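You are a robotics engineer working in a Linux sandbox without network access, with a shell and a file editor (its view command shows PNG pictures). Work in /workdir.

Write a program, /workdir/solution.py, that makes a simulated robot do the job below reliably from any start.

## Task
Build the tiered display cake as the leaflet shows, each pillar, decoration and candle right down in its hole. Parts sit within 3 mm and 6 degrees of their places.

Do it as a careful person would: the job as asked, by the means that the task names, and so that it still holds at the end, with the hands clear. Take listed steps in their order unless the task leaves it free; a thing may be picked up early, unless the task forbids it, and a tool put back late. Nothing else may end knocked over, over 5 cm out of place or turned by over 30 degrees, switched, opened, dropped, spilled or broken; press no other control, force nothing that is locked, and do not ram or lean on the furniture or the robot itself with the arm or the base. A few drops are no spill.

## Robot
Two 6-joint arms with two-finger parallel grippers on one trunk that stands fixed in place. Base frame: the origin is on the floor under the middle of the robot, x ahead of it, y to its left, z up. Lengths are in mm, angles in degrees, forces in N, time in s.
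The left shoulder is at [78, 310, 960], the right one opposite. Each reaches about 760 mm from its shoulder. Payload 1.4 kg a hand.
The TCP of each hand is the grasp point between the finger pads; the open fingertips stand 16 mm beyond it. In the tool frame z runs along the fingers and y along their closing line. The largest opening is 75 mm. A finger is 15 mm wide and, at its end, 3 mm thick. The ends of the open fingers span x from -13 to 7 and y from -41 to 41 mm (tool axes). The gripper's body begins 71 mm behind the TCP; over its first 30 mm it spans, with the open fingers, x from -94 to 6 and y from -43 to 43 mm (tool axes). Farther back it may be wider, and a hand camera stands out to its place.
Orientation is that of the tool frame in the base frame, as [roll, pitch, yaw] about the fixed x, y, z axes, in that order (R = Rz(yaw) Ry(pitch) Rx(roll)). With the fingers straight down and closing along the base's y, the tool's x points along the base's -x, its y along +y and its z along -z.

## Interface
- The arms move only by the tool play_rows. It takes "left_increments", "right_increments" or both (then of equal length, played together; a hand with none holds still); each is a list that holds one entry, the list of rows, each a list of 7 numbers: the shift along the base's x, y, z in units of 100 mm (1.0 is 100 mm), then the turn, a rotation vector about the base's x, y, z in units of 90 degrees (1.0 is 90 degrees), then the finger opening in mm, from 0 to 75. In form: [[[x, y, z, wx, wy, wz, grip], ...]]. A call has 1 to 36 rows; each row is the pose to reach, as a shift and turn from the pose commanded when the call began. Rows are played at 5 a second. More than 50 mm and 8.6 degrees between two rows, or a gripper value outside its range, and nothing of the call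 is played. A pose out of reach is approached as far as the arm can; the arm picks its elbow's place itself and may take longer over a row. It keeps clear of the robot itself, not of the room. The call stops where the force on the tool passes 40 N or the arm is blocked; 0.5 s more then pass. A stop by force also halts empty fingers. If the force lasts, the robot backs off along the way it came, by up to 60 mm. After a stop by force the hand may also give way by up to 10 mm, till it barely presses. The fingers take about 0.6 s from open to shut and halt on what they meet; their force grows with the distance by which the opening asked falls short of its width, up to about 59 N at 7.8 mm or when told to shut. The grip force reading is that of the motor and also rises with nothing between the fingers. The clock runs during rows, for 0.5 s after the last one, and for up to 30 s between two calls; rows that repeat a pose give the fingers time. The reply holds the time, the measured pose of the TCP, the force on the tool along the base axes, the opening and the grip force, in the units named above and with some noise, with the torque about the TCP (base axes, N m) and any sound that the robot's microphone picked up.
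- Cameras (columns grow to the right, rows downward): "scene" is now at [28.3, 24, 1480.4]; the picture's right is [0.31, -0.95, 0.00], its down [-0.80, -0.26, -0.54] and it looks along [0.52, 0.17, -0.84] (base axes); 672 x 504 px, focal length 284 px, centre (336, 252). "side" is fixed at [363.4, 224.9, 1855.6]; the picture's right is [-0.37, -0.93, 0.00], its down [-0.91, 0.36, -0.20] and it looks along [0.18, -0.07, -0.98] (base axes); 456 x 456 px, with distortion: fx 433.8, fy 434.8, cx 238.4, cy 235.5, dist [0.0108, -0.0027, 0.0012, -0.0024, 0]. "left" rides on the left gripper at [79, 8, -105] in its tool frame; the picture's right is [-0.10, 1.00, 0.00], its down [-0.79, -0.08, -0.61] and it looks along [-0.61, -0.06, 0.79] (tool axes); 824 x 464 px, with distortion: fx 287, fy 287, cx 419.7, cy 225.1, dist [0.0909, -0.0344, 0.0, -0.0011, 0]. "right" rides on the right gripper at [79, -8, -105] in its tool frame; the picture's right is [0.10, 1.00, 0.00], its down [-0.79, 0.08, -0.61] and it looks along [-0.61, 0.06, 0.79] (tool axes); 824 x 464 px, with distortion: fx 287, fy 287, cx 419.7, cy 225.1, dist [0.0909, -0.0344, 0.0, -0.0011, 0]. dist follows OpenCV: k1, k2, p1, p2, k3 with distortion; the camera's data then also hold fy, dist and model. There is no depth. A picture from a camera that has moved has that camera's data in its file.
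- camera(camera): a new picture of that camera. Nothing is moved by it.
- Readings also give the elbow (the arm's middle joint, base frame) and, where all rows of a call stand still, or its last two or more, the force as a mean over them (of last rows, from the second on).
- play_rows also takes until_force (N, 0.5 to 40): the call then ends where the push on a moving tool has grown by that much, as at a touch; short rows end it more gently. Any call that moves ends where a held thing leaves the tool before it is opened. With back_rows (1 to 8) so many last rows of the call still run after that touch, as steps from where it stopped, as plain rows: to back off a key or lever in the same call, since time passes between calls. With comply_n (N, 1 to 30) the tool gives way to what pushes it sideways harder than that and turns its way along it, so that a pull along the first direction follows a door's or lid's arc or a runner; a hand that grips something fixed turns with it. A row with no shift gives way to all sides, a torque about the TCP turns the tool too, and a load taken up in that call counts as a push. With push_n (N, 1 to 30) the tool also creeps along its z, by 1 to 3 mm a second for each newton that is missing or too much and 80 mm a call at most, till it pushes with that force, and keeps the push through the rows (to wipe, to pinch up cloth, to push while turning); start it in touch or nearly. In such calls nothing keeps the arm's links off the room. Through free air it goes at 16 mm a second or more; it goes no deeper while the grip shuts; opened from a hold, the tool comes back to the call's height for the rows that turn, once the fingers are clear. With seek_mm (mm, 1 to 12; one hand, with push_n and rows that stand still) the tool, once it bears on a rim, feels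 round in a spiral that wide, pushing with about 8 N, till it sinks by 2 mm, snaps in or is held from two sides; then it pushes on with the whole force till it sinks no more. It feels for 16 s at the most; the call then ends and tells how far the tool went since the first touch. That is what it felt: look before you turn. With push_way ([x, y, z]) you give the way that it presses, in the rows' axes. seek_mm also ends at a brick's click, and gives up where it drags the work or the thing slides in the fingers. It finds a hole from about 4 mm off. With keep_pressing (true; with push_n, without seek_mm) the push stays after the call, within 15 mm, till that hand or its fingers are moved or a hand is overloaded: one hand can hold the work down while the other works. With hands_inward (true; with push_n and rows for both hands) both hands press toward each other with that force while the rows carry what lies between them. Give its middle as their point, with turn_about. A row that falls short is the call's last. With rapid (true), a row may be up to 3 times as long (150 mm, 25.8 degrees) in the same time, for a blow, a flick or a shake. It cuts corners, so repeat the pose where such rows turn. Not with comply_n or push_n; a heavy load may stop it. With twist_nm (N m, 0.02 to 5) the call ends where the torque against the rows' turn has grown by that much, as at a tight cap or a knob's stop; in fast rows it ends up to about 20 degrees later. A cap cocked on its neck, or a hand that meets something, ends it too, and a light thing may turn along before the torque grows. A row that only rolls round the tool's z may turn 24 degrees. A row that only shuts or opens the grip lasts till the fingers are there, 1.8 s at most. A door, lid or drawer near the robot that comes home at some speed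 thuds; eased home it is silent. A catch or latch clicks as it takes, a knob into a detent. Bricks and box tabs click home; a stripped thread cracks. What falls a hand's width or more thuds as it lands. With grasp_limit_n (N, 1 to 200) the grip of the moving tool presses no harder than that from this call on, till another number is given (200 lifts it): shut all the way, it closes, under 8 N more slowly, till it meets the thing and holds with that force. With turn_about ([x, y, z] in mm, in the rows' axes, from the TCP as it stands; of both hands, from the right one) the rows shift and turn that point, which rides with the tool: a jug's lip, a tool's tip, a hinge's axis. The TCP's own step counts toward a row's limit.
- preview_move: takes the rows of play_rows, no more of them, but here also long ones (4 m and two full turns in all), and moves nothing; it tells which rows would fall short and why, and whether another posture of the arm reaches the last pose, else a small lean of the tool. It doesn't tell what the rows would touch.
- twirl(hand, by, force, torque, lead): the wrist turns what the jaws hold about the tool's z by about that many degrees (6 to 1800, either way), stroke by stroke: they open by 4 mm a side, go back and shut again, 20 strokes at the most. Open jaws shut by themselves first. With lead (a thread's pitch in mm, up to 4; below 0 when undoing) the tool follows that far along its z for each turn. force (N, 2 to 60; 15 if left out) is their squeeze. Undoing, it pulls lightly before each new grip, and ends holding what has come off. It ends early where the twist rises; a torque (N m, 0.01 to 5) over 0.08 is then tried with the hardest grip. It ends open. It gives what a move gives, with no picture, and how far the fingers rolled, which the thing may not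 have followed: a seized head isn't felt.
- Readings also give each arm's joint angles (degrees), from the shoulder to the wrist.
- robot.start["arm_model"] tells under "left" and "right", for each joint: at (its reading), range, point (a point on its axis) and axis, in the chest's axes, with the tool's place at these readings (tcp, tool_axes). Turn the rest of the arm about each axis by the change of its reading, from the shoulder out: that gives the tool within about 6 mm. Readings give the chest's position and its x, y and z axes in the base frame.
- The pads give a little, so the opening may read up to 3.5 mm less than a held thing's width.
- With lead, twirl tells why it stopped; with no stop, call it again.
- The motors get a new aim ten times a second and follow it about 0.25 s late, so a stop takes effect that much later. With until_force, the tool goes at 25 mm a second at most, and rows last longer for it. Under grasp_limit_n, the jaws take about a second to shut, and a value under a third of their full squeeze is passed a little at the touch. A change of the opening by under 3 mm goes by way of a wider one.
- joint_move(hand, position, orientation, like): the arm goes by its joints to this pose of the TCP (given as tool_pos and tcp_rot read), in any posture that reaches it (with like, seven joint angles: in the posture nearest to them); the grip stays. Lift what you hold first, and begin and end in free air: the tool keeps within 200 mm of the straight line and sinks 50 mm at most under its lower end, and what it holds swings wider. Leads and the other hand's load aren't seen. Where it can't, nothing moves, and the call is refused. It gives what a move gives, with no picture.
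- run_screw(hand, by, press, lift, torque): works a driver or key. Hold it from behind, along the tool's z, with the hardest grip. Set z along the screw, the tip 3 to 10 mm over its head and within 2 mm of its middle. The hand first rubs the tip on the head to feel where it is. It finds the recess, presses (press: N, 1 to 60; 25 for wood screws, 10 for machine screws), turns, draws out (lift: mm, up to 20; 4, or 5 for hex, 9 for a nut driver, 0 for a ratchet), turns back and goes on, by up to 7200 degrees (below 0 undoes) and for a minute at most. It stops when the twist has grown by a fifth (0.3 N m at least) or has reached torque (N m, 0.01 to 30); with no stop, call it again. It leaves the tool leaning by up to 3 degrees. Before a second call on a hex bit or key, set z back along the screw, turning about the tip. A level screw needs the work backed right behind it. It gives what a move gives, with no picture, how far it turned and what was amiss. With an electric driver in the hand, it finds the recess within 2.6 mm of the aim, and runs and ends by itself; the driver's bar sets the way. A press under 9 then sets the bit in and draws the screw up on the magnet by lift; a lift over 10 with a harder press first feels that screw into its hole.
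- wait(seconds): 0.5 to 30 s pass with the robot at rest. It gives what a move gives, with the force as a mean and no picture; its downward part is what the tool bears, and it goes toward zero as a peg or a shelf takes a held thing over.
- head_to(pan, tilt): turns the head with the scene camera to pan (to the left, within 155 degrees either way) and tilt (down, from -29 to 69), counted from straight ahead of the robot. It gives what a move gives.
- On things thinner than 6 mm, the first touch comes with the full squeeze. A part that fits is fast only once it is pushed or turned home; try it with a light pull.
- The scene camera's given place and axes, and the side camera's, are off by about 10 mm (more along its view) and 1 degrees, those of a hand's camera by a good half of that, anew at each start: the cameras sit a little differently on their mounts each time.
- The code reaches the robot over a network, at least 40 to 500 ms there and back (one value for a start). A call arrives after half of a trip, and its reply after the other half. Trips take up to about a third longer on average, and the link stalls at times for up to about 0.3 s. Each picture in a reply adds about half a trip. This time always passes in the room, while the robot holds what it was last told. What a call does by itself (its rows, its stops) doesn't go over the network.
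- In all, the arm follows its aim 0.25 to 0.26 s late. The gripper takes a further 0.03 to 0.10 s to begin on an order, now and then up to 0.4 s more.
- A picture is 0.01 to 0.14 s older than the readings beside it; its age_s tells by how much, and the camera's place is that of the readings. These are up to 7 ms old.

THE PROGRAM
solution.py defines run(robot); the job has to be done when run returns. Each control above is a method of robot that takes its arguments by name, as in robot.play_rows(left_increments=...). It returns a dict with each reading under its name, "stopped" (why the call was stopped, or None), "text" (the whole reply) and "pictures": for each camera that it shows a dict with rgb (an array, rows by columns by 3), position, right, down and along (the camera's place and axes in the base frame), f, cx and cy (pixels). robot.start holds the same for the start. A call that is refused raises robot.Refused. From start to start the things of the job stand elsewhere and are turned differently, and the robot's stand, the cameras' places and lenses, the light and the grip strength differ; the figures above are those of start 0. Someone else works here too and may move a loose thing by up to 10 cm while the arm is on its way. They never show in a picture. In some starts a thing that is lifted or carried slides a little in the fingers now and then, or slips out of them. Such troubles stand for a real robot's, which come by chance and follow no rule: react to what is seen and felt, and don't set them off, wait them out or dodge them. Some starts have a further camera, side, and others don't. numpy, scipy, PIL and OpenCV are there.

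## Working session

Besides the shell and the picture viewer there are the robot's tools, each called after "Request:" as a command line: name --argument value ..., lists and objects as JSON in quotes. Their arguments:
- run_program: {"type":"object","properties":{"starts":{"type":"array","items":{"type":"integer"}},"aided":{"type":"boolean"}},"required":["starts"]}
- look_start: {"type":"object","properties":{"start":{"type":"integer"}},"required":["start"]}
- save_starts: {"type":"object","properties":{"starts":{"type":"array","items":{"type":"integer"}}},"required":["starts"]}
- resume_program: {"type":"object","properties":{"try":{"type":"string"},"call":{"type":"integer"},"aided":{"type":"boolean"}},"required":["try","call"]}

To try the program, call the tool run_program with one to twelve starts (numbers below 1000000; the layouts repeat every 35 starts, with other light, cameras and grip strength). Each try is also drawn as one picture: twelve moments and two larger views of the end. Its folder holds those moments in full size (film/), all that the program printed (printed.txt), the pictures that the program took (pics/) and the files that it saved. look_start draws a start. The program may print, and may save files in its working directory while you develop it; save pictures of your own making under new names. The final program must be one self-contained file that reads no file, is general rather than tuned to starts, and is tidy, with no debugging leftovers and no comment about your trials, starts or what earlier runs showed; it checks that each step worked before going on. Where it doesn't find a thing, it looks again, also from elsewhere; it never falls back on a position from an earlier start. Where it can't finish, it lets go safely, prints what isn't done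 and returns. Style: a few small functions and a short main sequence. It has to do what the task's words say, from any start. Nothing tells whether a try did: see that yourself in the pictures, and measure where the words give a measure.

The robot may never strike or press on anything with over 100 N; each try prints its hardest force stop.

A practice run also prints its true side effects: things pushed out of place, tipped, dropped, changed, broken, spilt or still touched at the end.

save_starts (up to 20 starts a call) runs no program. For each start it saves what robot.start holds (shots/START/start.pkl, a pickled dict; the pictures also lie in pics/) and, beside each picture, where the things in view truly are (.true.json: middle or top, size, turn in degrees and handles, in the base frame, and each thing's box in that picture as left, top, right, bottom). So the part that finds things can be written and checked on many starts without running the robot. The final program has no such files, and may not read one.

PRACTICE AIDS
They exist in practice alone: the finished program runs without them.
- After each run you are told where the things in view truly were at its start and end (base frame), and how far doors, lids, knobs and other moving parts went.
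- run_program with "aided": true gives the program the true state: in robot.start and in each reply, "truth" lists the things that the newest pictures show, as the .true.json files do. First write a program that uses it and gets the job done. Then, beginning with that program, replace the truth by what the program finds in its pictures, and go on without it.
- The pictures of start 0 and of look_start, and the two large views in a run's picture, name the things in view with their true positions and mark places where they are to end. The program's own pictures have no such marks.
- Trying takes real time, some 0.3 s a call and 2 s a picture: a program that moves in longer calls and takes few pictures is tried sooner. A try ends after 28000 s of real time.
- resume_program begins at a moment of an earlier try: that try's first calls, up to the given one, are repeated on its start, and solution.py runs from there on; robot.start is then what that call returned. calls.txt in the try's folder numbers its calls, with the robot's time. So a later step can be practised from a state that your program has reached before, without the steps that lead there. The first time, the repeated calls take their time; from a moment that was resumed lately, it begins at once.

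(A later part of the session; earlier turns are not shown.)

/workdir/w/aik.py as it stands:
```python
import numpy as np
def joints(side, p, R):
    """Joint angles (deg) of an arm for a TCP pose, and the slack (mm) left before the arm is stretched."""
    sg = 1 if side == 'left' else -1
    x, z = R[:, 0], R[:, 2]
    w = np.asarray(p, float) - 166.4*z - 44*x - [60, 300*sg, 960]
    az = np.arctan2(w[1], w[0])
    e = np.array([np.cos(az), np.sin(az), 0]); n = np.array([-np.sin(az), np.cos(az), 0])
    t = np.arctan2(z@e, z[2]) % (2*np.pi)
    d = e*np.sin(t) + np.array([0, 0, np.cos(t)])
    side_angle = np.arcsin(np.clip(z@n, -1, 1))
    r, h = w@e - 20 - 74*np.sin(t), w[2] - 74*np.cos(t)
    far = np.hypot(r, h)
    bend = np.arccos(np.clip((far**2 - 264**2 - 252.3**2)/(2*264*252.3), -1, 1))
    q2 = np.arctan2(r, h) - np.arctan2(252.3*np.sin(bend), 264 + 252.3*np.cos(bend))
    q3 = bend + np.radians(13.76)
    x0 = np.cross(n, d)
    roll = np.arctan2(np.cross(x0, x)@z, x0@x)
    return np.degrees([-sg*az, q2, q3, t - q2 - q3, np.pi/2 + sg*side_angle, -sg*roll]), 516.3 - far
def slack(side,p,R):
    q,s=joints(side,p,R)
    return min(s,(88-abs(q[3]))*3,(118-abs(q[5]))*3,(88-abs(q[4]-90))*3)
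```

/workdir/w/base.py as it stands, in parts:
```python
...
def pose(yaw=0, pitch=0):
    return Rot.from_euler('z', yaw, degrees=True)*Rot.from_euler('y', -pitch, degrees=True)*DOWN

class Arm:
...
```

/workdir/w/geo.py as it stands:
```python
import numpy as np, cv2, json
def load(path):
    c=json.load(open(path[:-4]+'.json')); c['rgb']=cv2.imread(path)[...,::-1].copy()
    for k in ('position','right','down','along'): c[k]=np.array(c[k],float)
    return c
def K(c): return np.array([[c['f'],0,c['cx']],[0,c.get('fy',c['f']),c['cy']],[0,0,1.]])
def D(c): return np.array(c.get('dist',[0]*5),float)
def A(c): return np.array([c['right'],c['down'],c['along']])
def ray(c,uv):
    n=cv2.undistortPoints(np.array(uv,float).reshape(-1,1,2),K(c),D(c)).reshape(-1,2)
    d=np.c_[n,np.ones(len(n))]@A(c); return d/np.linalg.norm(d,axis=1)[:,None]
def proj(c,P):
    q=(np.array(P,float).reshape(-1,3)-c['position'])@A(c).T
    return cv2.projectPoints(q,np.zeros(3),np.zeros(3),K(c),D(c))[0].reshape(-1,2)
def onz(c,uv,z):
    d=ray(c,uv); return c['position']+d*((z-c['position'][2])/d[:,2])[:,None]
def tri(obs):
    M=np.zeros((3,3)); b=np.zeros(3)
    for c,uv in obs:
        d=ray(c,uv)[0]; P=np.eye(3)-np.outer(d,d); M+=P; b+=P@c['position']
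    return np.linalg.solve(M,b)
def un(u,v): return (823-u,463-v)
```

View /workdir/w/a.png

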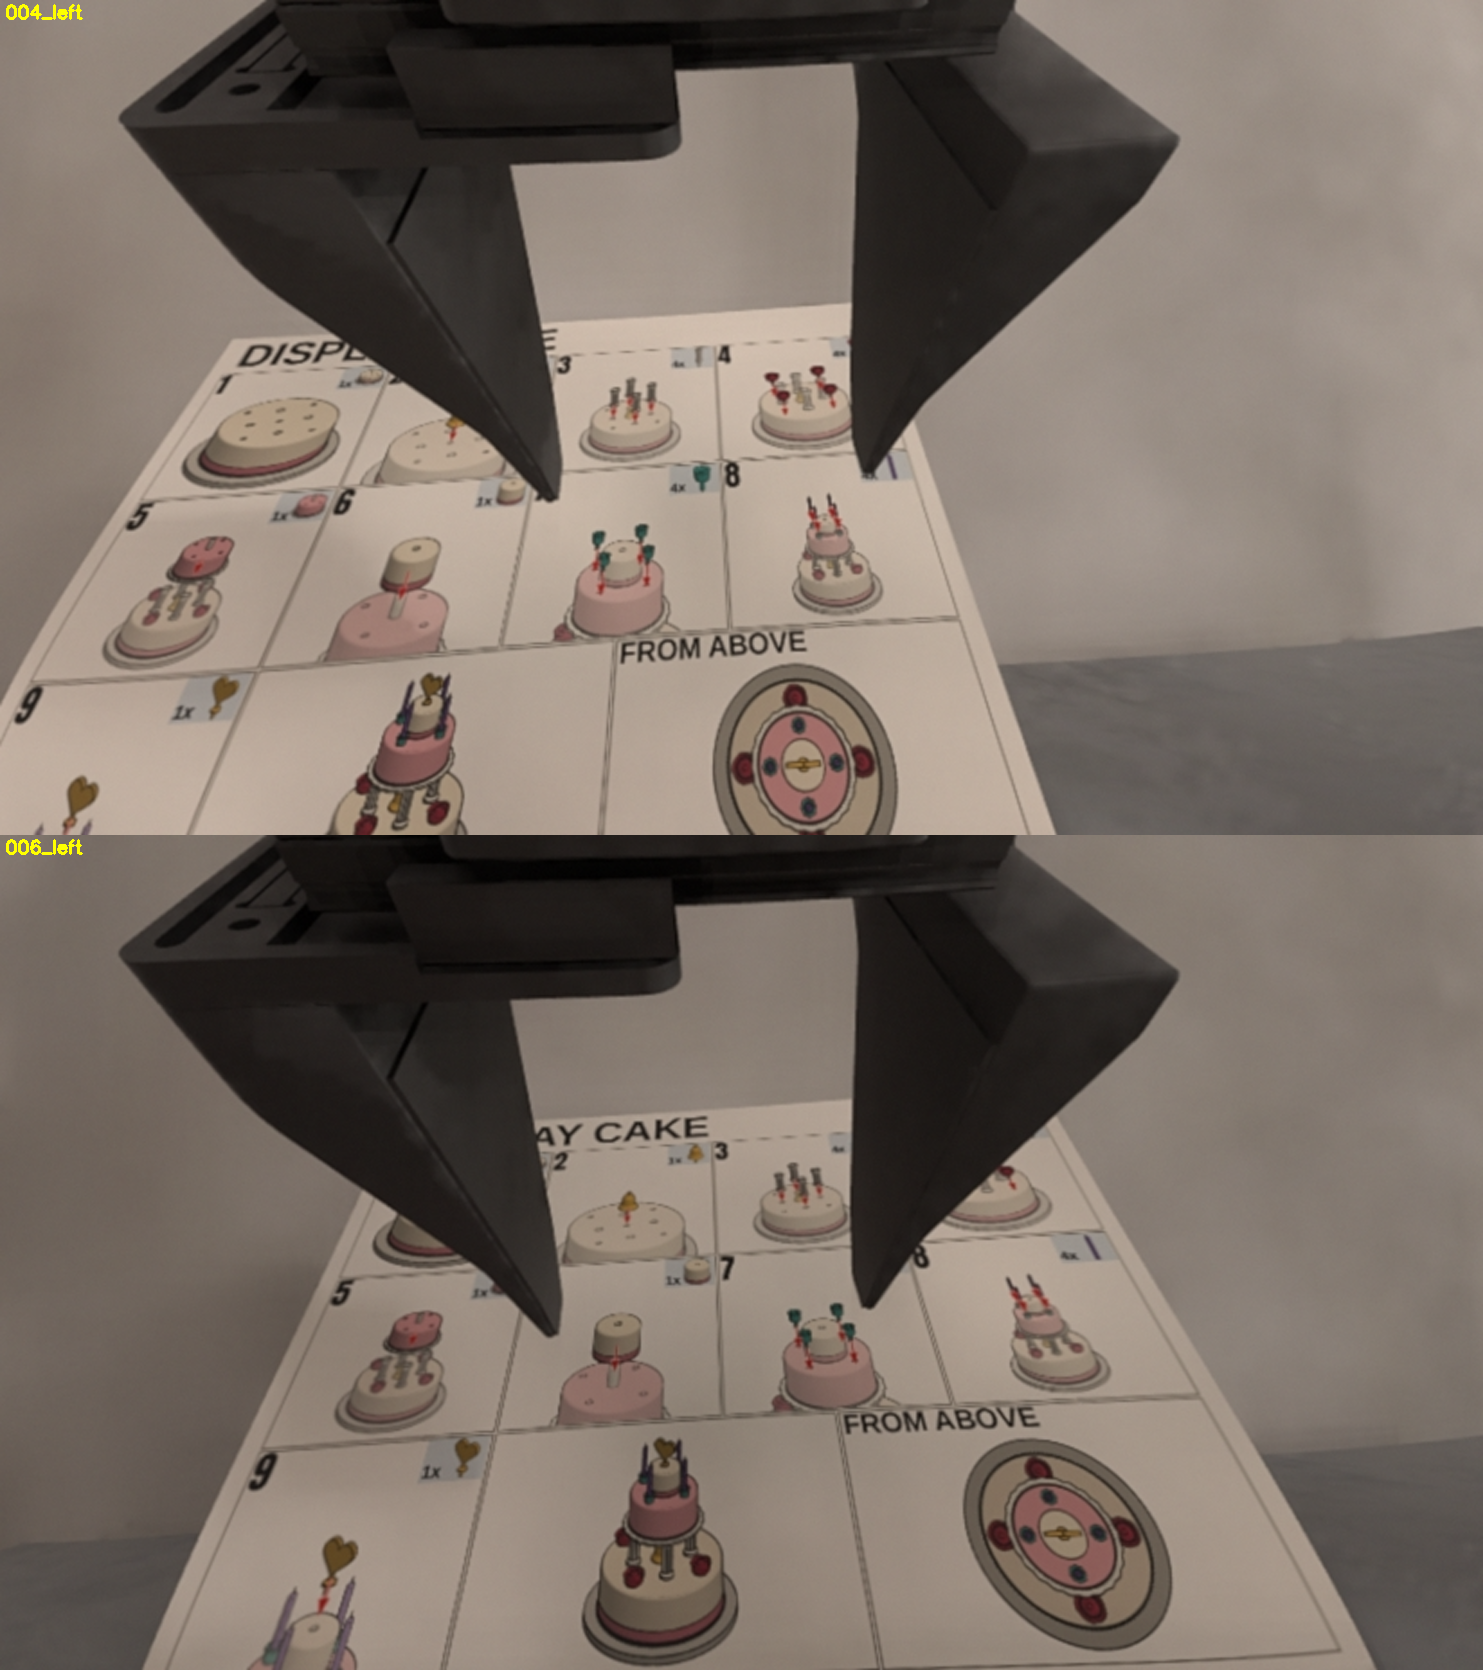

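View /workdir/w/b.png

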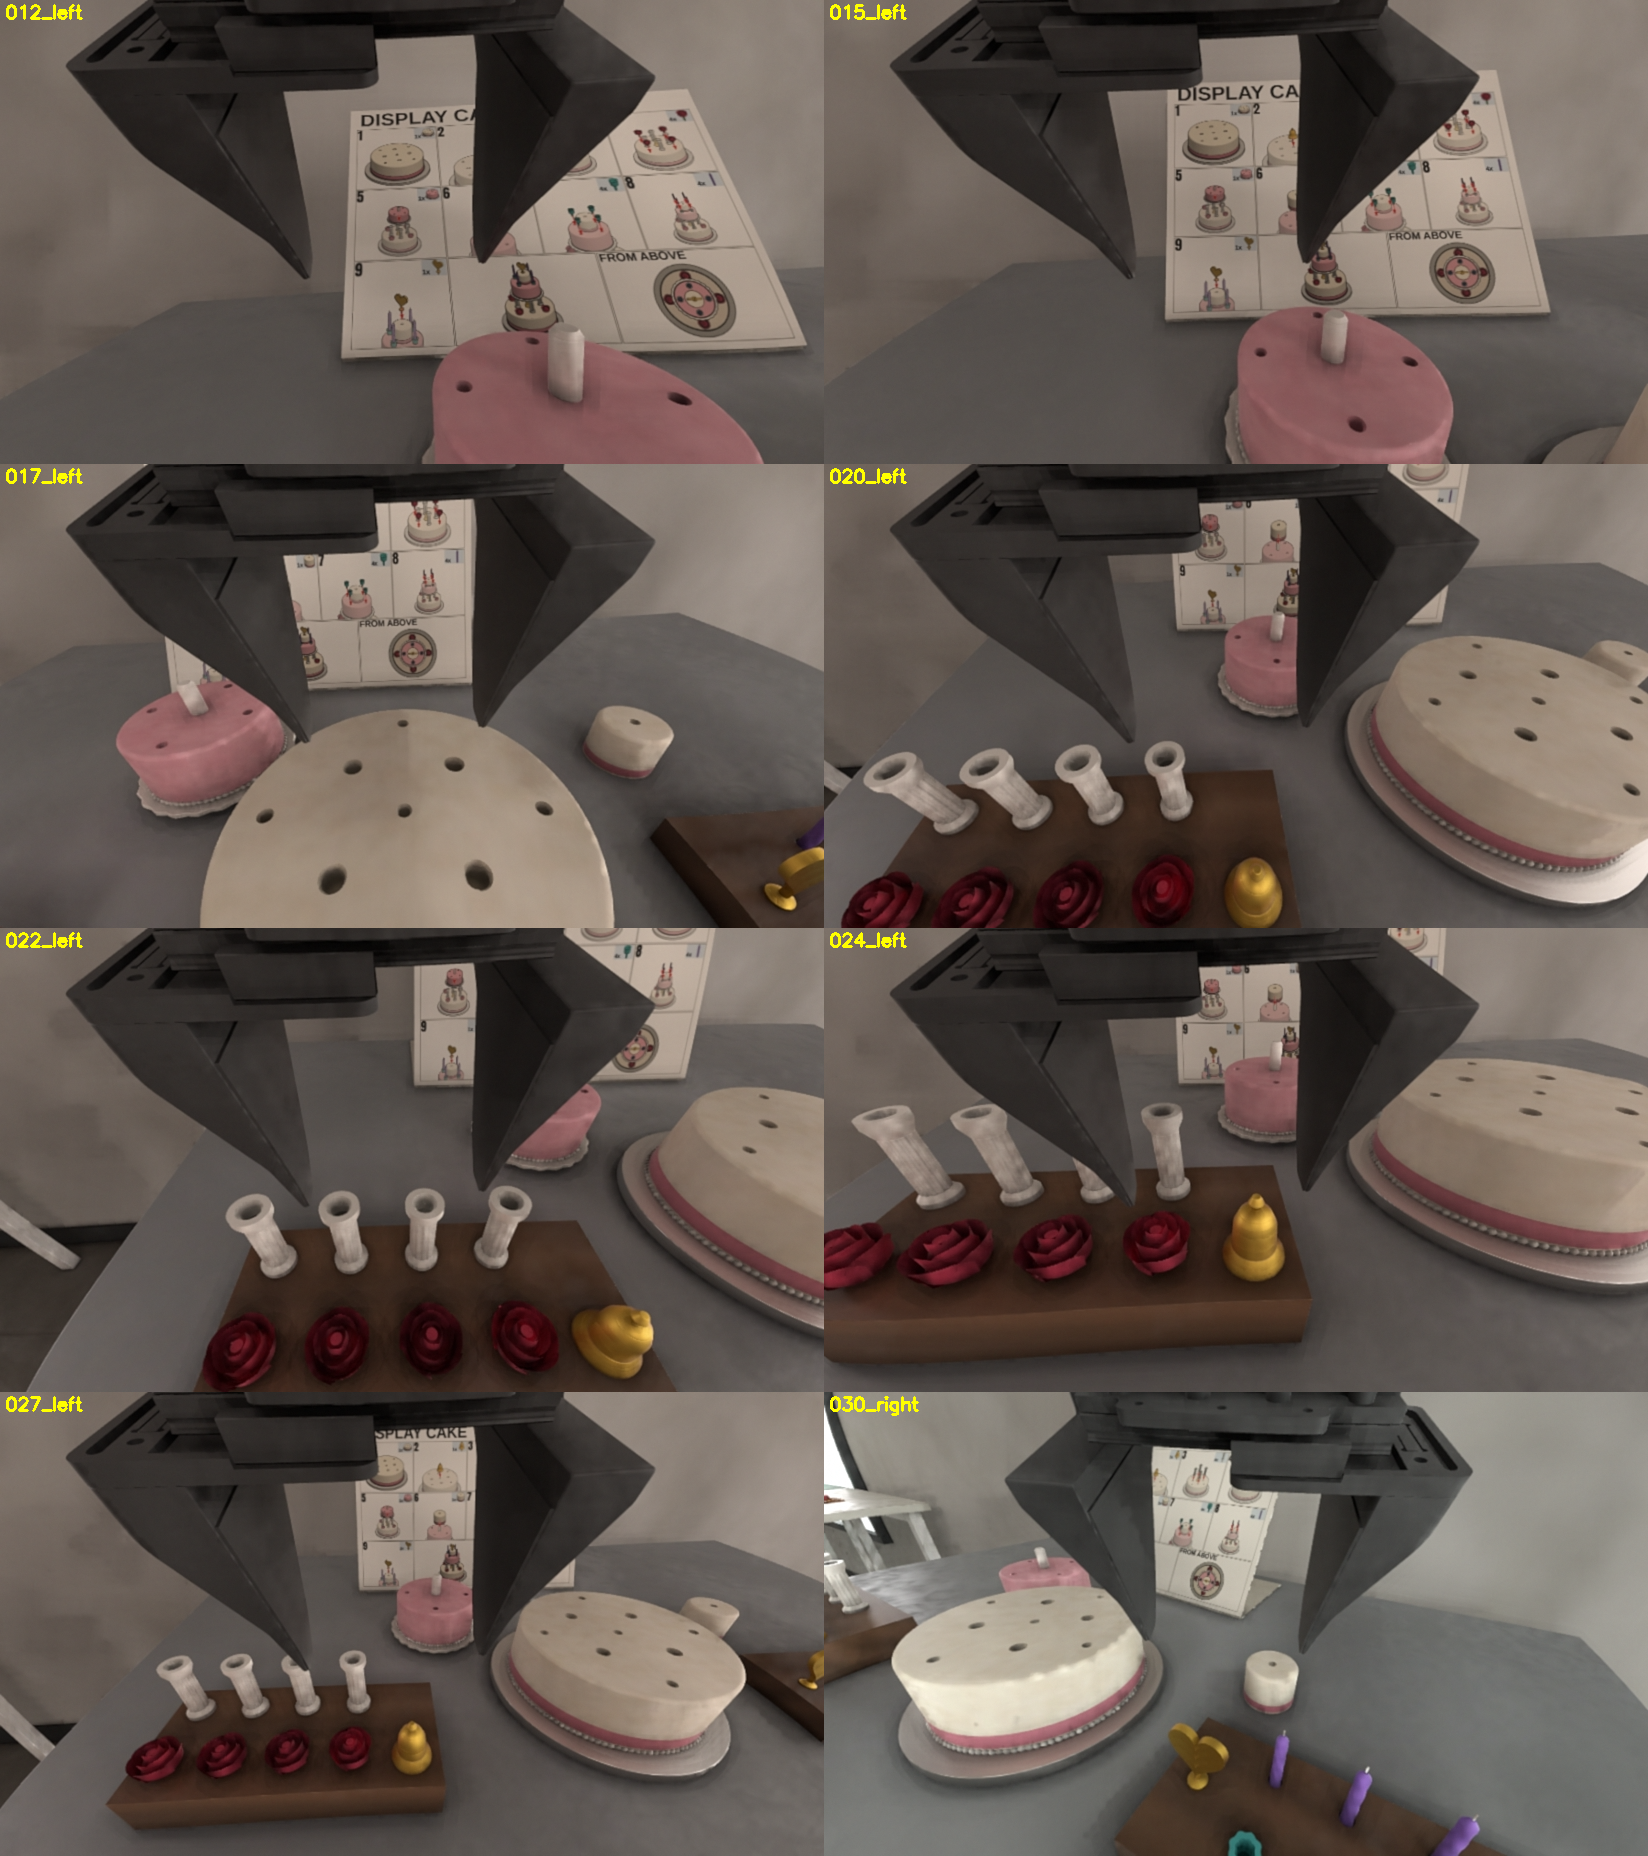

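View /workdir/w/c.png

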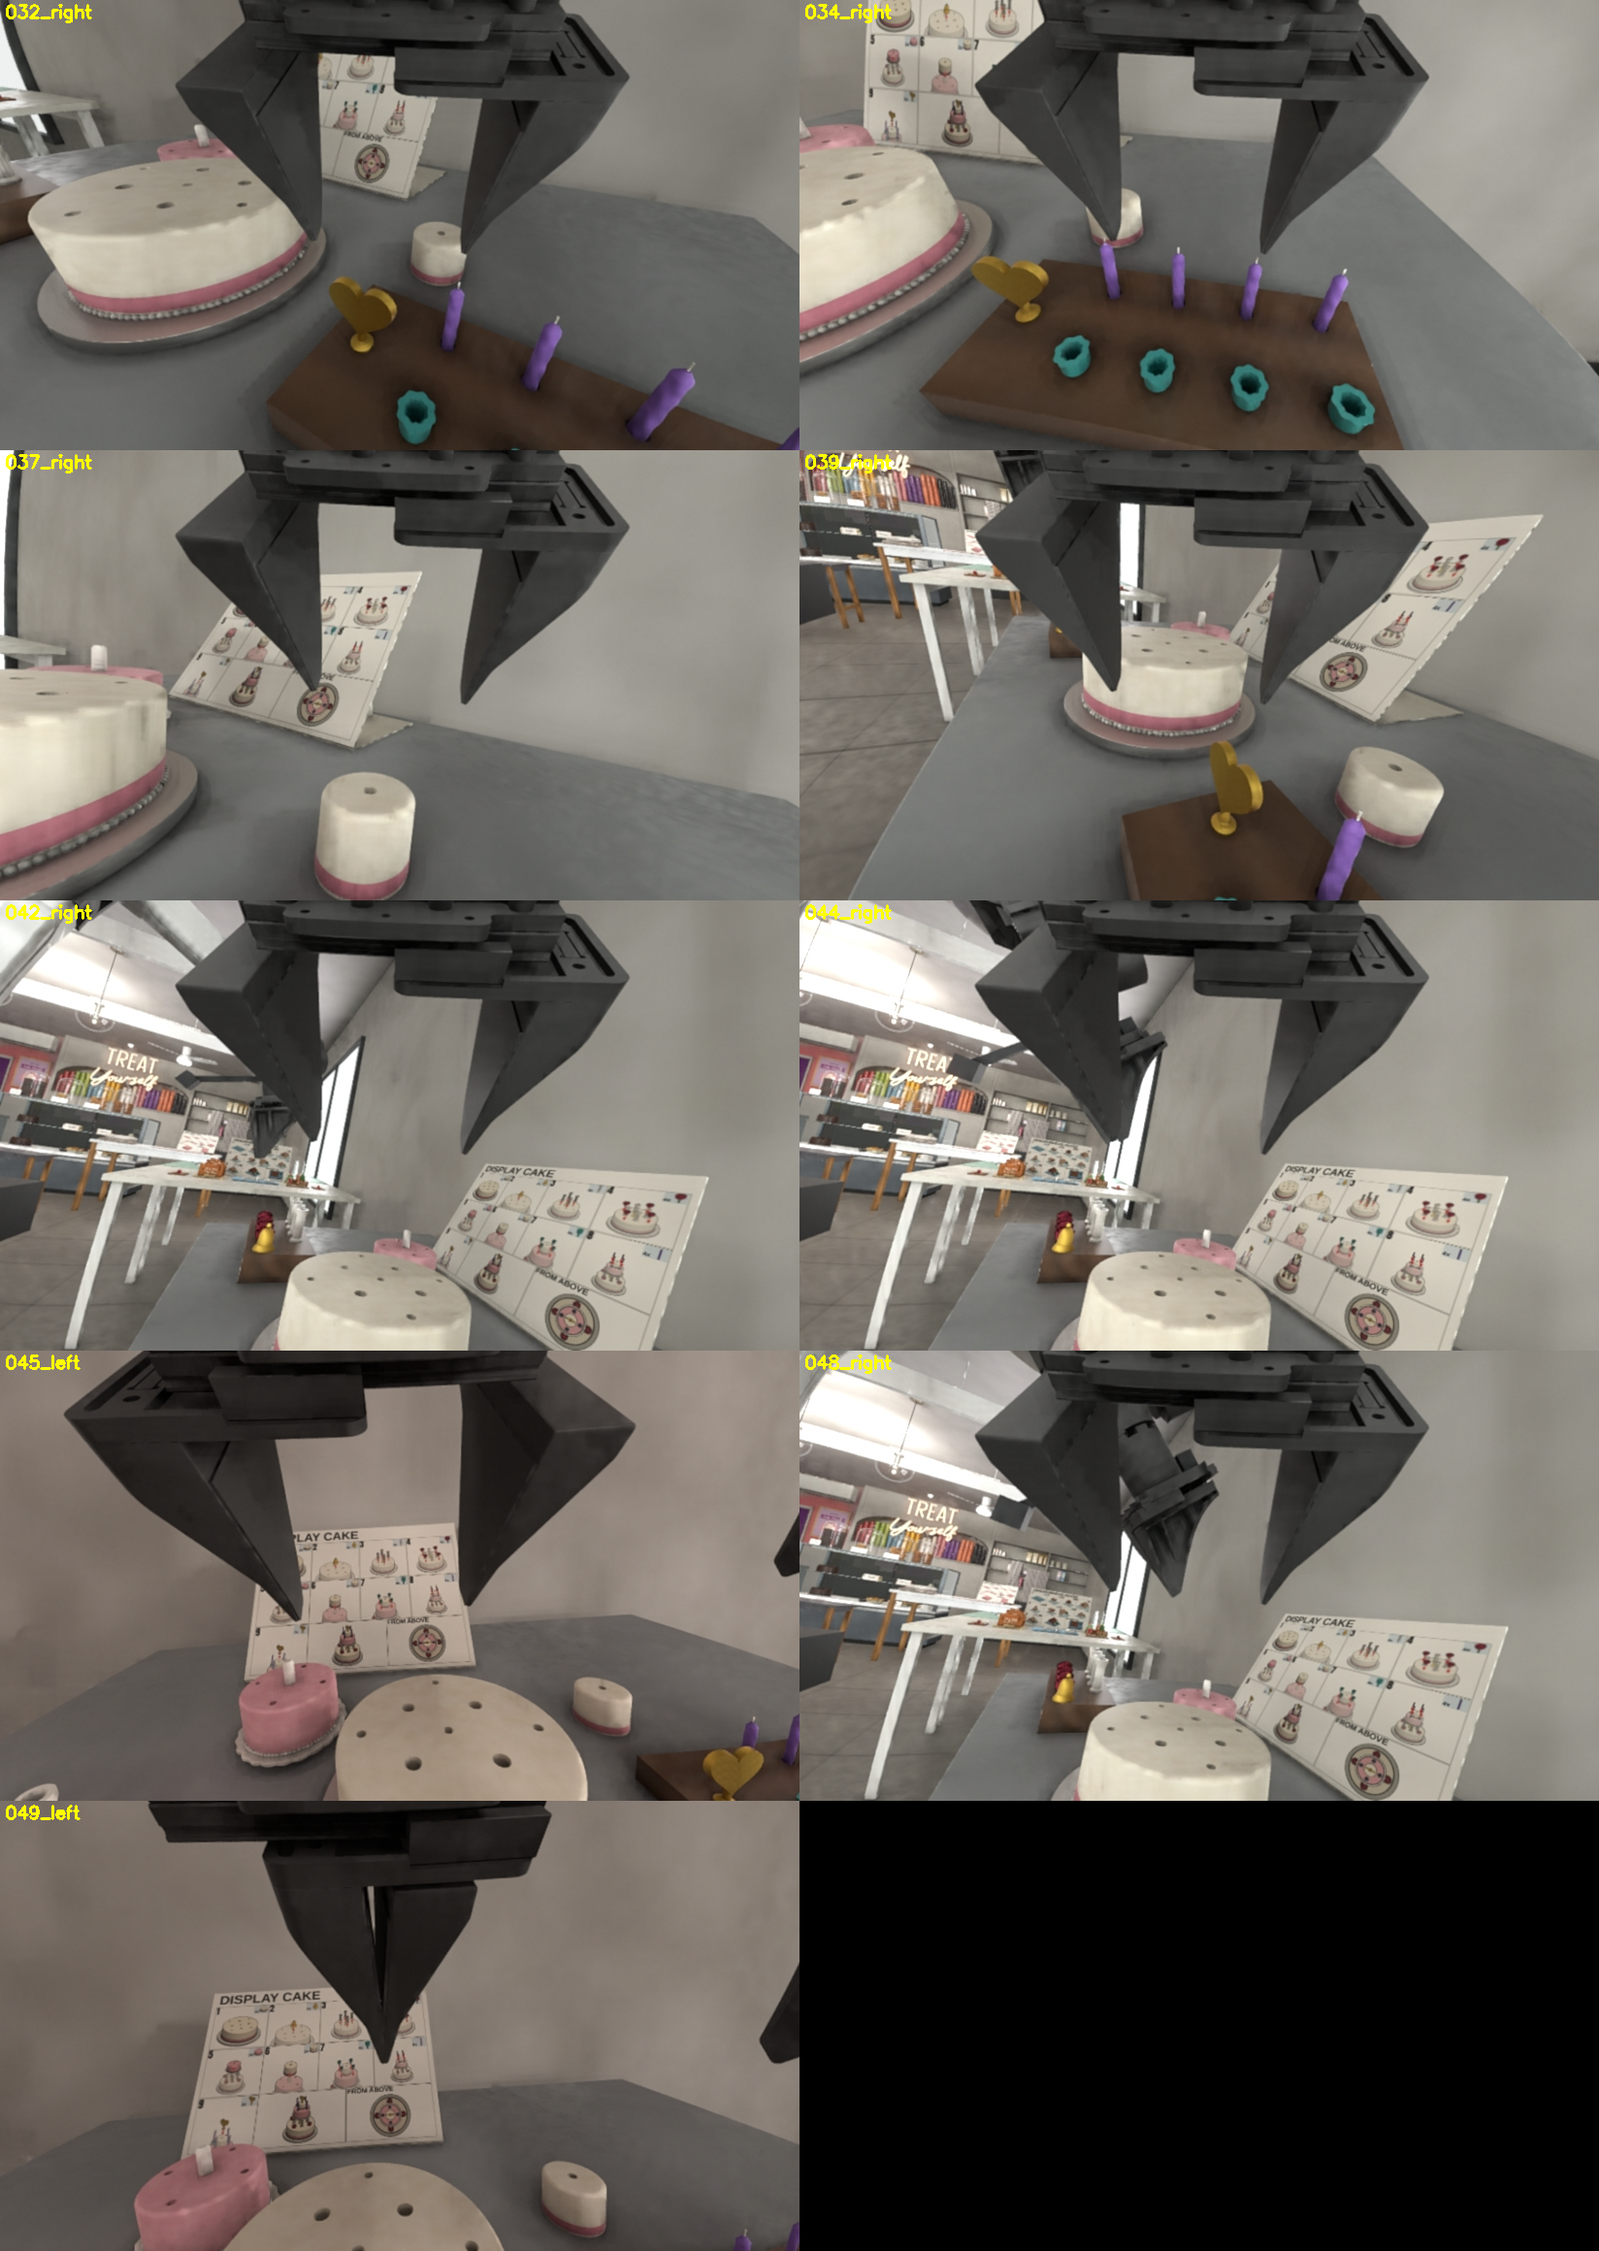

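```bash
cd /workdir; cat > w/t.py <<'E'
import sys; sys.path.insert(0,'w')
from geo import *
from scipy.optimize import least_squares
from scipy.spatial.transform import Rotation as Rot
import glob
def holes(c):
    g=cv2.cvtColor(c['rgb'],cv2.COLOR_RGB2GRAY).astype(np.float32)
    bg=cv2.morphologyEx(cv2.GaussianBlur(g,(0,0),0.8),cv2.MORPH_CLOSE,np.ones((5,41),np.uint8)); 
    bg=cv2.medianBlur(g.astype(np.uint8),61).astype(np.float32)
    r=1-g/bg
    n,lab,st,ce=cv2.connectedComponentsWithStats((r>0.17).astype(np.uint8))
    return [(ce[i],st[i,4]) for i in range(1,n) if 8<st[i,4]<1500]
def model(a,b): return np.array([[0,0,0],[a,a,0],[a,-a,0],[-a,a,0],[-a,-a,0],[b,0,0],[-b,0,0],[0,b,0],[0,-b,0]],float)
Rz=Rot.from_euler('z',-4,degrees=True)
c=load('runs/006_start0/pics/017_left.png')
for h,a in holes(c):
    P=onz(c,h,822)[0]
    if np.hypot(*(P[:2]-[548,180]))<100: print(h.round(1),a,Rz.inv().apply(P-[548,180,822]).round(1))
c=load('runs/006_start0/pics/045_left.png')
for h,a in holes(c):
    P=onz(c,h,822)[0]
    if np.hypot(*(P[:2]-[548,180]))<120: print(h.round(1),a,Rz.inv().apply(P-[548,180,822]).round(1))
# camera errors at the starts from the true boxes
for s in range(0,35,2):
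  for cam in ('left','right','scene'):
    c=load(f'shots/{s}/pics/000_{cam}.png'); T=json.load(open(f'shots/{s}/pics/000_{cam}.true.json'))['things']
    T=[t for t in T if 'box' in t and t['name'] in('candle holder','sugar rose','cake candle','cake pillar')]
    P=np.array([t['centre'] for t in T]); uv=np.array([[(t['box'][0]+t['box'][2])/2,(t['box'][1]+t['box'][3])/2] for t in T])
    if len(P)<6: continue
    def f(x):
        d=dict(c); R=Rot.from_rotvec(x[:3],degrees=True)
        for k in('right','down','along'): d[k]=R.apply(c[k])
        d['position']=c['position']+x[3:]
        return np.r_[(proj(d,P)-uv).ravel(),x[3:]/8]
    r=least_squares(f,np.zeros(6),loss='soft_l1')
    print(s,cam,len(P),r.x.round(1),np.median(abs(r.fun)).round(1),end=' | ')
  print()
E
python3 w/t.py; python3 - <<'E'
import pickle
for s in range(0,35,4):
    st=pickle.load(open(f'/workdir/shots/{s}/start.pkl','rb'))
    print(s,[(k,p['f'],p['cx'],p['cy'],p['rgb'].shape[:2],list(p.get('dist',[]))[:2]) for k,p in st['pictures'].items() if k!='side'])
E
```

```text
[490.9  47.2] 631 [-34.5  36.7   0. ]
[344.5  51.6] 681 [-35.7 -33.6   0. ]
[558.3 111.1] 193 [ 3.1 82.8  0. ]
[418.6 116.5] 161 [1.2 0.6 0. ]
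[279.2 118.8] 196 [ -0.3 -80.5   0. ]
[470.3 159.8] 211 [38.3 35.7  0. ]
[369.  163.1] 239 [ 37.1 -35.5   0. ]
[420.7 203.9] 63 [86.9 -0.6  0. ]
[397.   37.2] 193 [-27.1  33.4   0. ]
[305.8  40.5] 210 [-28.8 -36.3   0. ]
[488.5  72.6] 316 [ 22.2 116.    0. ]
[238.5  69.9] 27 [  -0.6 -104.4    0. ]
[450.8  68.3] 64 [12.1 79.2  0. ]
[361.1  71.9] 57 [ 8.9 -2.3  0. ]
[268.5  74.8] 60 [  6.9 -83.4   0. ]
[402.4  95.2] 81 [47.4 32.2  0. ]
[333.2  97.8] 90 [ 44.9 -38.6   0. ]
[374.8 121.4] 24 [96.3 -4.8  0. ]
0 left 14 [ -1.6   2.8   1.4  16.6  -5.9 -17.7] 0.6 | 0 right 15 [ 0.6 -0.   2.5  3.7 -2.4 -5. ] 0.4 | 0 scene 11 [  0.4   0.4   0.6   7.1   4.7 -18.8] 0.4 | 
2 left 14 [-1.5  2.5  0.6  5.4  4.5 -5.7] 0.2 | 2 right 9 [ -1.    0.7  -0.2  12.3 -10.9 -12.1] 0.7 | 2 scene 10 [-0.8  1.1  0.7  1.6  1.6 -3.5] 0.4 | 
4 left 14 [ -0.8   0.2  -1.1  14.    5.8 -21.8] 0.6 | 4 right 9 [  0.4   2.    0.8   5.5 -12.  -12.5] 0.7 | 4 scene 12 [ -0.7  -0.7  -0.4   4.9   0.8 -23.3] 0.3 | 
6 left 14 [ -2.5   1.5   1.9   5.6  -0.2 -13.1] 0.3 | 6 right 10 [ -0.5   2.4  -1.4   4.1  -3.2 -10.7] 0.4 | 6 scene 11 [-0.5  0.2  0.1 -3.4  1.7  6.6] 0.3 | 
8 left 14 [  0.4   2.3   1.8  16.6   1.3 -26. ] 0.6 | 8 right 15 [-4.1  1.8  5.9 19.4 -4.6  7.3] 0.5 | 8 scene 12 [  0.7   0.6   0.    5.8   4.4 -10. ] 0.2 | 
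10 left 15 [ 1.2  1.9  2.   6.1  1.3 -6.4] 0.6 | 10 right 11 [-3.   0.1  0.6  2.5  2.3 -7.9] 0.5 | 10 scene 13 [ -0.5   0.3   0.6   7.1   3.8 -15.5] 0.2 | 
12 left 15 [-2.6  0.9  3.1  0.8 -3.7 -2.3] 0.3 | 12 right 15 [ -0.5   2.2   5.1   7.6 -11.2  -0.7] 0.5 | 12 scene 13 [-0.1  1.  -1.2  1.4  1.5 -1.8] 0.2 | 
14 left 14 [  1.   -0.2   1.8   0.7  -2.1 -13.8] 0.5 | 14 right 14 [ -1.6   1.    0.3   9.1  -3.1 -22.8] 0.6 | 14 scene 11 [-0.1  1.4  1.   3.5  1.7 -4.3] 0.3 | 
16 left 13 [ -0.3   2.7  -2.1  16.2  -2.8 -10.5] 0.4 | 16 right 13 [ -0.7   0.    0.8  10.8   2.  -15.9] 0.4 | 16 scene 14 [ 0.6  1.4  0.2  4.2  5.8 -7. ] 0.2 | 
18 left 14 [-0.4  1.2 -1.2  8.   7.7 -9.7] 0.4 | 18 scene 15 [-0.8  1.9  0.6 -1.8 -4.4  1.9] 0.3 | 
20 left 14 [  1.   -1.7  -1.7  10.3  13.8 -16.4] 0.7 | 20 right 13 [-0.7  1.7 -1.3  9.8 -6.7 -5.9] 0.5 | 20 scene 13 [  0.   -0.   -0.6   6.3   0.9 -14.9] 0.3 | 
22 left 14 [ 1.   0.8  0.4  1.8  3.5 -3.5] 0.4 | 22 right 13 [-3.2  2.6  2.7  5.4 -2.6 -9.9] 0.5 | 22 scene 10 [-0.1  1.  -0.4  1.1  0.6 -0.9] 0.1 | 
24 left 14 [-2.6  1.2 -1.1  3.1 10.3 -8. ] 0.4 | 24 right 9 [  2.    0.3  -1.8   4.  -10.2 -12.8] 0.3 | 24 scene 13 [-0.3  1.1  0.9  0.6  0.4 -3.5] 0.3 | 
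26 left 14 [ -0.2   0.5   1.1   8.6   5.  -18.6] 0.6 | 26 right 7 [ -1.3  -0.9  -3.6  -1.3   4.6 -11.4] 0.4 | 26 scene 13 [ -1.4  -0.5  -0.2   5.6   2.  -18.3] 0.3 | 
28 left 14 [ -1.7   1.4  -0.5   3.1   7.3 -13.4] 0.4 | 28 right 8 [  0.1   0.7  -1.   -1.7  -4.9 -11.7] 0.3 | 28 scene 13 [ -0.4   0.2  -0.6   5.3   4.  -18.9] 0.4 | 
30 left 14 [-2.4 -0.7 -2.9  3.2 13.8 -9.6] 0.7 | 30 right 14 [-2.3  1.8  1.2 21.1  1.5 -7.8] 0.4 | 30 scene 11 [ 0.   1.8 -0.6 -1.2  0.4  2.4] 0.2 | 
32 left 12 [-0.8  1.6 -1.9  1.8  0.6 -2.3] 0.4 | 32 right 15 [ -2.3   5.1   5.3  18.2 -10.8   4.6] 0.3 | 32 scene 12 [ -0.9   1.1   0.7   8.5   6.6 -22.6] 0.3 | 
34 left 14 [ -2.4   2.1   1.7  17.1   5.8 -17.2] 0.3 | 34 right 12 [ 0.7  1.7 -3.1  9.4 -4.4 -8.6] 0.7 | 34 scene 12 [-0.7  0.6  0.5  4.4  3.1 -8.3] 0.3 | 
0 [('scene', 283.9, 336.0, 252.0, (504, 672), []), ('right', 287.0, 419.7, 225.1, (464, 824), [np.float64(0.0909), np.float64(-0.0344)]), ('left', 287.0, 419.7, 225.1, (464, 824), [np.float64(0.0909), np.float64(-0.0344)])]
4 [('scene', 324.5, 336.0, 252.0, (504, 672), []), ('right', 287.0, 419.7, 225.1, (464, 824), [np.float64(0.0909), np.float64(-0.0344)]), ('left', 287.0, 419.7, 225.1, (464, 824), [np.float64(0.0909), np.float64(-0.0344)])]
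8 [('scene', 285.7, 336.0, 252.0, (504, 672), []), ('right', 287.0, 419.7, 225.1, (464, 824), [np.float64(0.0909), np.float64(-0.0344)]), ('left', 287.0, 419.7, 225.1, (464, 824), [np.float64(0.0909), np.float64(-0.0344)])]
12 [('scene', 254.0, 336.0, 252.0, (504, 672), []), ('right', 287.0, 419.7, 225.1, (464, 824), [np.float64(0.0909), np.float64(-0.0344)]), ('left', 287.0, 419.7, 225.1, (464, 824), [np.float64(0.0909), np.float64(-0.0344)])]
16 [('scene', 346.5, 336.0, 252.0, (504, 672), []), ('right', 287.0, 419.7, 225.1, (464, 824), [np.float64(0.0909), np.float64(-0.0344)]), ('left', 287.0, 419.7, 225.1, (464, 824), [np.float64(0.0909), np.float64(-0.0344)])]
20 [('scene', 254.6, 336.0, 252.0, (504, 672), []), ('right', 287.0, 419.7, 225.1, (464, 824), [np.float64(0.0909), np.float64(-0.0344)]), ('left', 287.0, 419.7, 225.1, (464, 824), [np.float64(0.0909), np.float64(-0.0344)])]
24 [('scene', 288.2, 336.0, 252.0, (504, 672), []), ('right', 287.0, 419.7, 225.1, (464, 824), [np.float64(0.0909), np.float64(-0.0344)]), ('left', 287.0, 419.7, 225.1, (464, 824), [np.float64(0.0909), np.float64(-0.0344)])]
28 [('scene', 342.0, 336.0, 252.0, (504, 672), []), ('right', 287.0, 419.7, 225.1, (464, 824), [np.float64(0.0909), np.float64(-0.0344)]), ('left', 287.0, 419.7, 225.1, (464, 824), [np.float64(0.0909), np.float64(-0.0344)])]
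32 [('scene', 299.4, 336.0, 252.0, (504, 672), []), ('right', 287.0, 419.7, 225.1, (464, 824), [np.float64(0.0909), np.float64(-0.0344)]), ('left', 287.0, 419.7, 225.1, (464, 824), [np.float64(0.0909), np.float64(-0.0344)])]
```

```bash
cd /workdir; cat > w/crop.py <<'E'
import sys,cv2,numpy as np
# crop.py out scale file x0 y0 x1 y1 [file x0 y0 x1 y1 ...]  (upright picture coordinates)
out=sys.argv[1]; sc=float(sys.argv[2]); a=sys.argv[3:]; ims=[]
while a:
    f=a[0]; x0,y0,x1,y1=map(int,a[1:5]); a=a[5:]
    im=cv2.imread(f)
    if 'left' in f or 'right' in f: im=cv2.rotate(im,cv2.ROTATE_180)
    ims.append(cv2.resize(im[y0:y1,x0:x1],None,fx=sc,fy=sc,interpolation=cv2.INTER_CUBIC))
h=max(i.shape[0] for i in ims)
cv2.imwrite(out,np.hstack([np.pad(i,((0,h-i.shape[0]),(0,4),(0,0))) for i in ims]))
E
p=runs/006_start0/pics; python3 w/crop.py w/a.png 4 $p/017_left.png 290 220 560 450 $p/024_left.png 290 160 480 390
python3 - <<'E'
import cv2,numpy as np
ims=[]
for s in range(0,12):
    im=cv2.rotate(cv2.imread(f'/workdir/shots/{s}/pics/000_left.png'),cv2.ROTATE_180)[100:330,200:600]
    ims.append(im)
cv2.imwrite('/workdir/w/b.png',np.vstack([np.hstack(ims[i:i+4]) for i in (0,4,8)]))
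E
```

```text
(no output)
```

View /workdir/w/a.png

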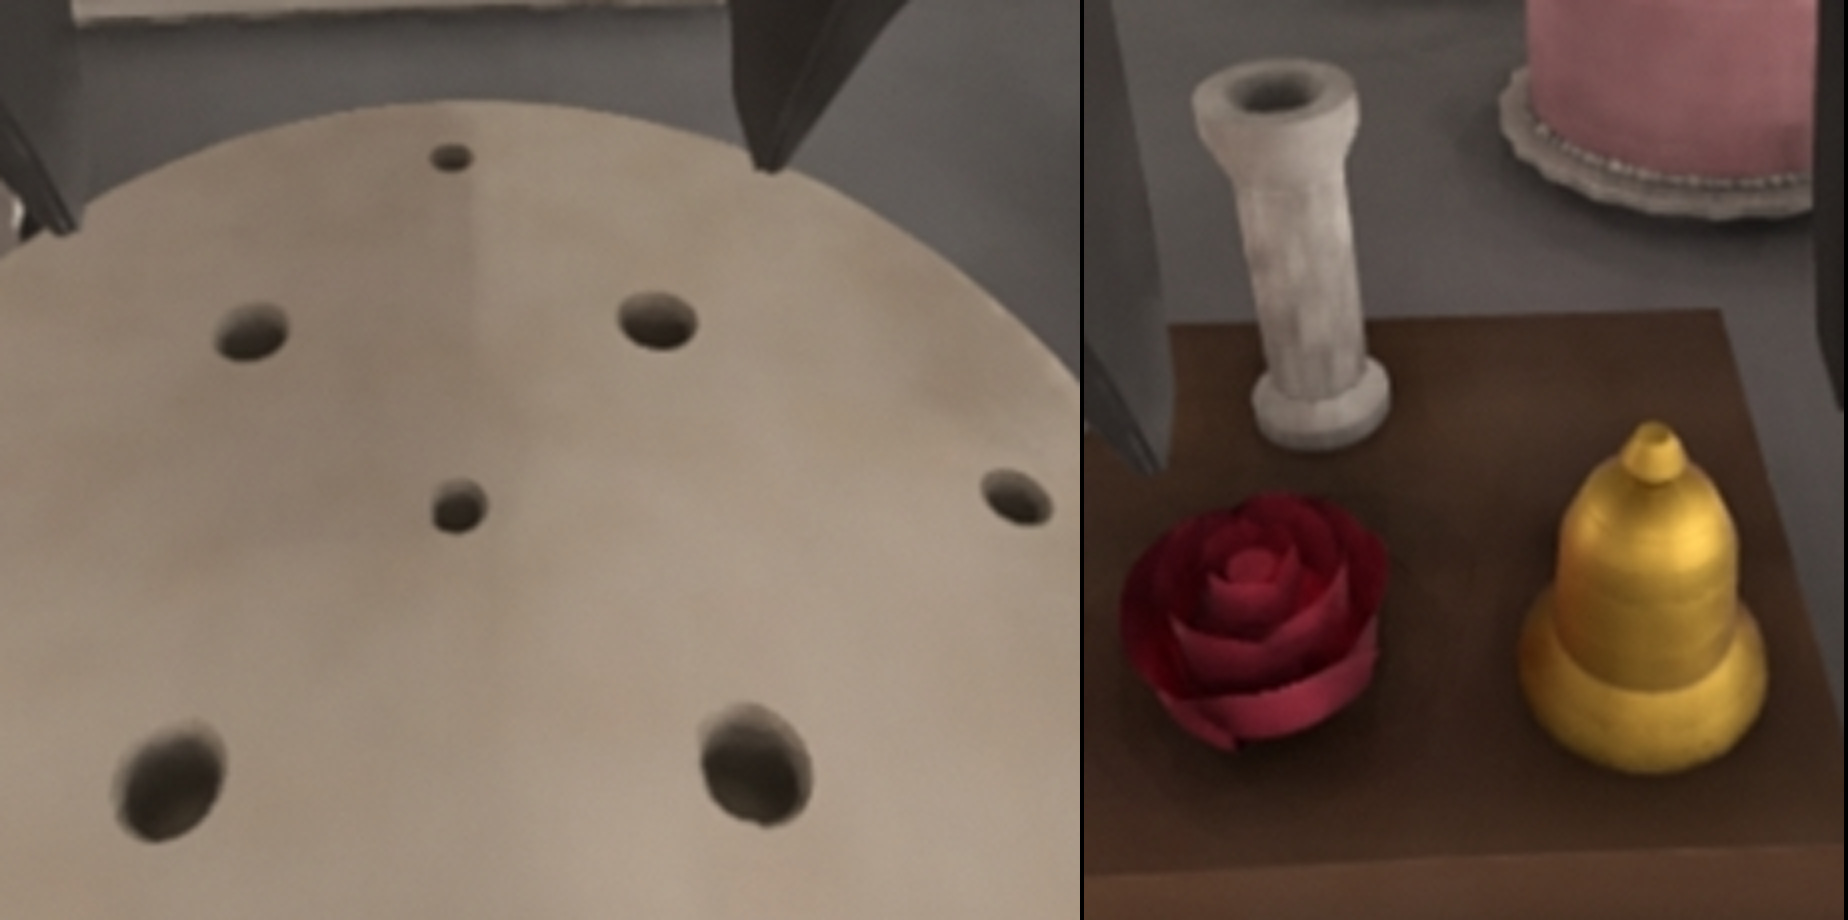

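View /workdir/w/b.png

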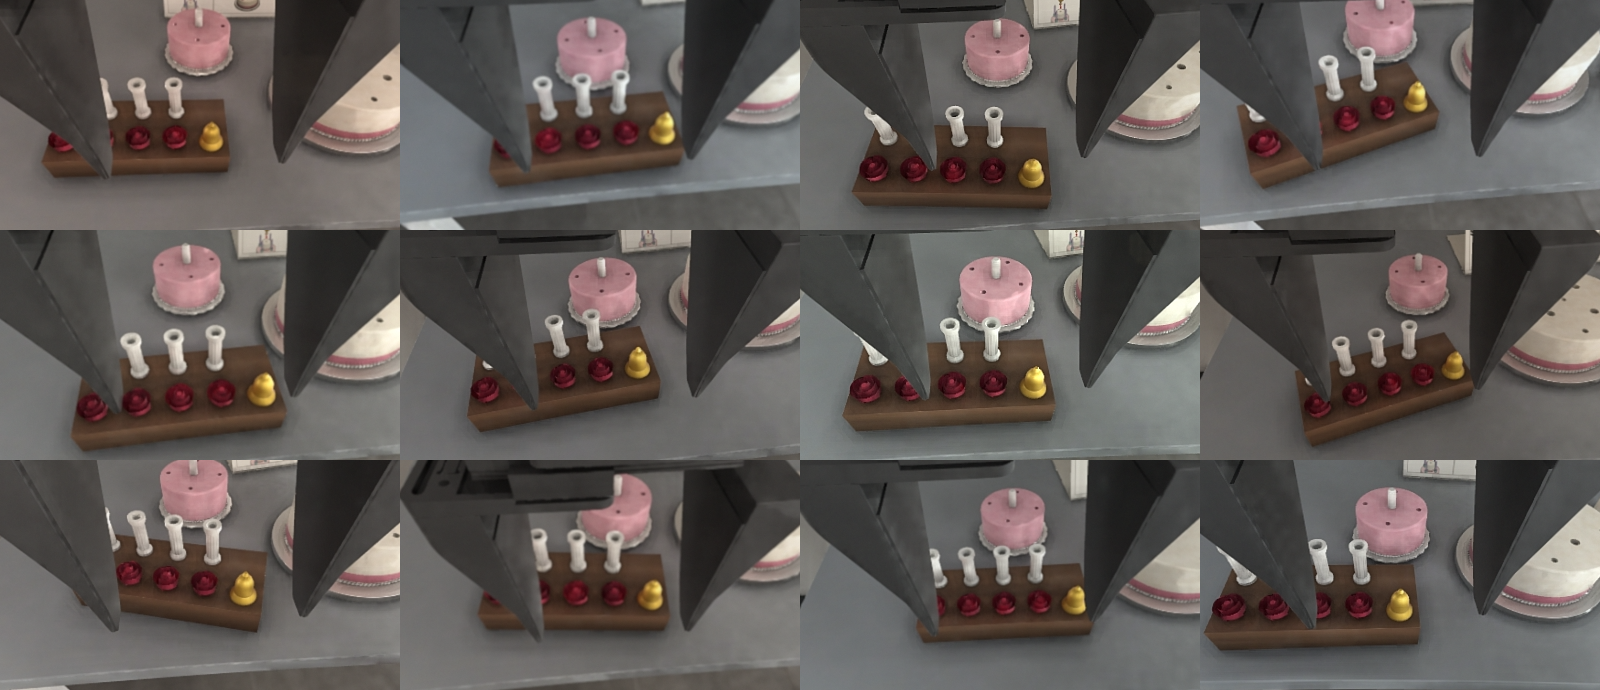

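```bash
cd /workdir; cat w/base.py w/aik.py > solution.py; cat >> solution.py <<'E'
def run(robot):
    import builtins
    L=Arm(robot,'left'); R=Arm(robot,'right')
    log=[]
    pr=builtins.print
    globals()['print']=lambda *a,**k:None
    def go(a,p,r,pic=False,**k):
        if slack(a.side,p,r.as_matrix())<12: return
        a.go(p,r,**k)
        e=dict(side=a.side,cp=a.cp.copy(),cr=a.cr.as_matrix(),rep={k:v for k,v in a.last.items() if k not in('pictures','text','truth')})
        if pic: e['pic']=robot.camera(camera=a.side)['pictures'][a.side]
        log.append(e)
    o=robot.joint_move(hand='left',position=[400,300,1000],orientation=list(pose(-15,25).as_euler('xyz',degrees=True)))
    L.cp=np.array([400,300,1000.]); L.cr=pose(-15,25)
    p0=np.array([540,180,900.]); r0=pose(-15,25)
    go(L,p0,r0,True)
    for ax in range(3):
        for k in (2,4,6,8,10,12,10,8,6,4,2,0,-2,-4,-6,-8,-10,-12,-8,-4,0):
            go(L,p0+np.eye(3)[ax]*k,r0,k in(12,-12),hold=1)
    rng=np.random.default_rng(1)
    for k in range(40):
        yaw=rng.uniform(-60,30); th=rng.uniform(15,50)
        go(L,np.array([560,180,900])+rng.uniform(-1,1,3)*[50,60,0]+[0,0,rng.uniform(0,90)],pose(yaw,th),True)
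    pickle.dump(log,open('log.pkl','wb'))
E
```

```text
(no output)
```

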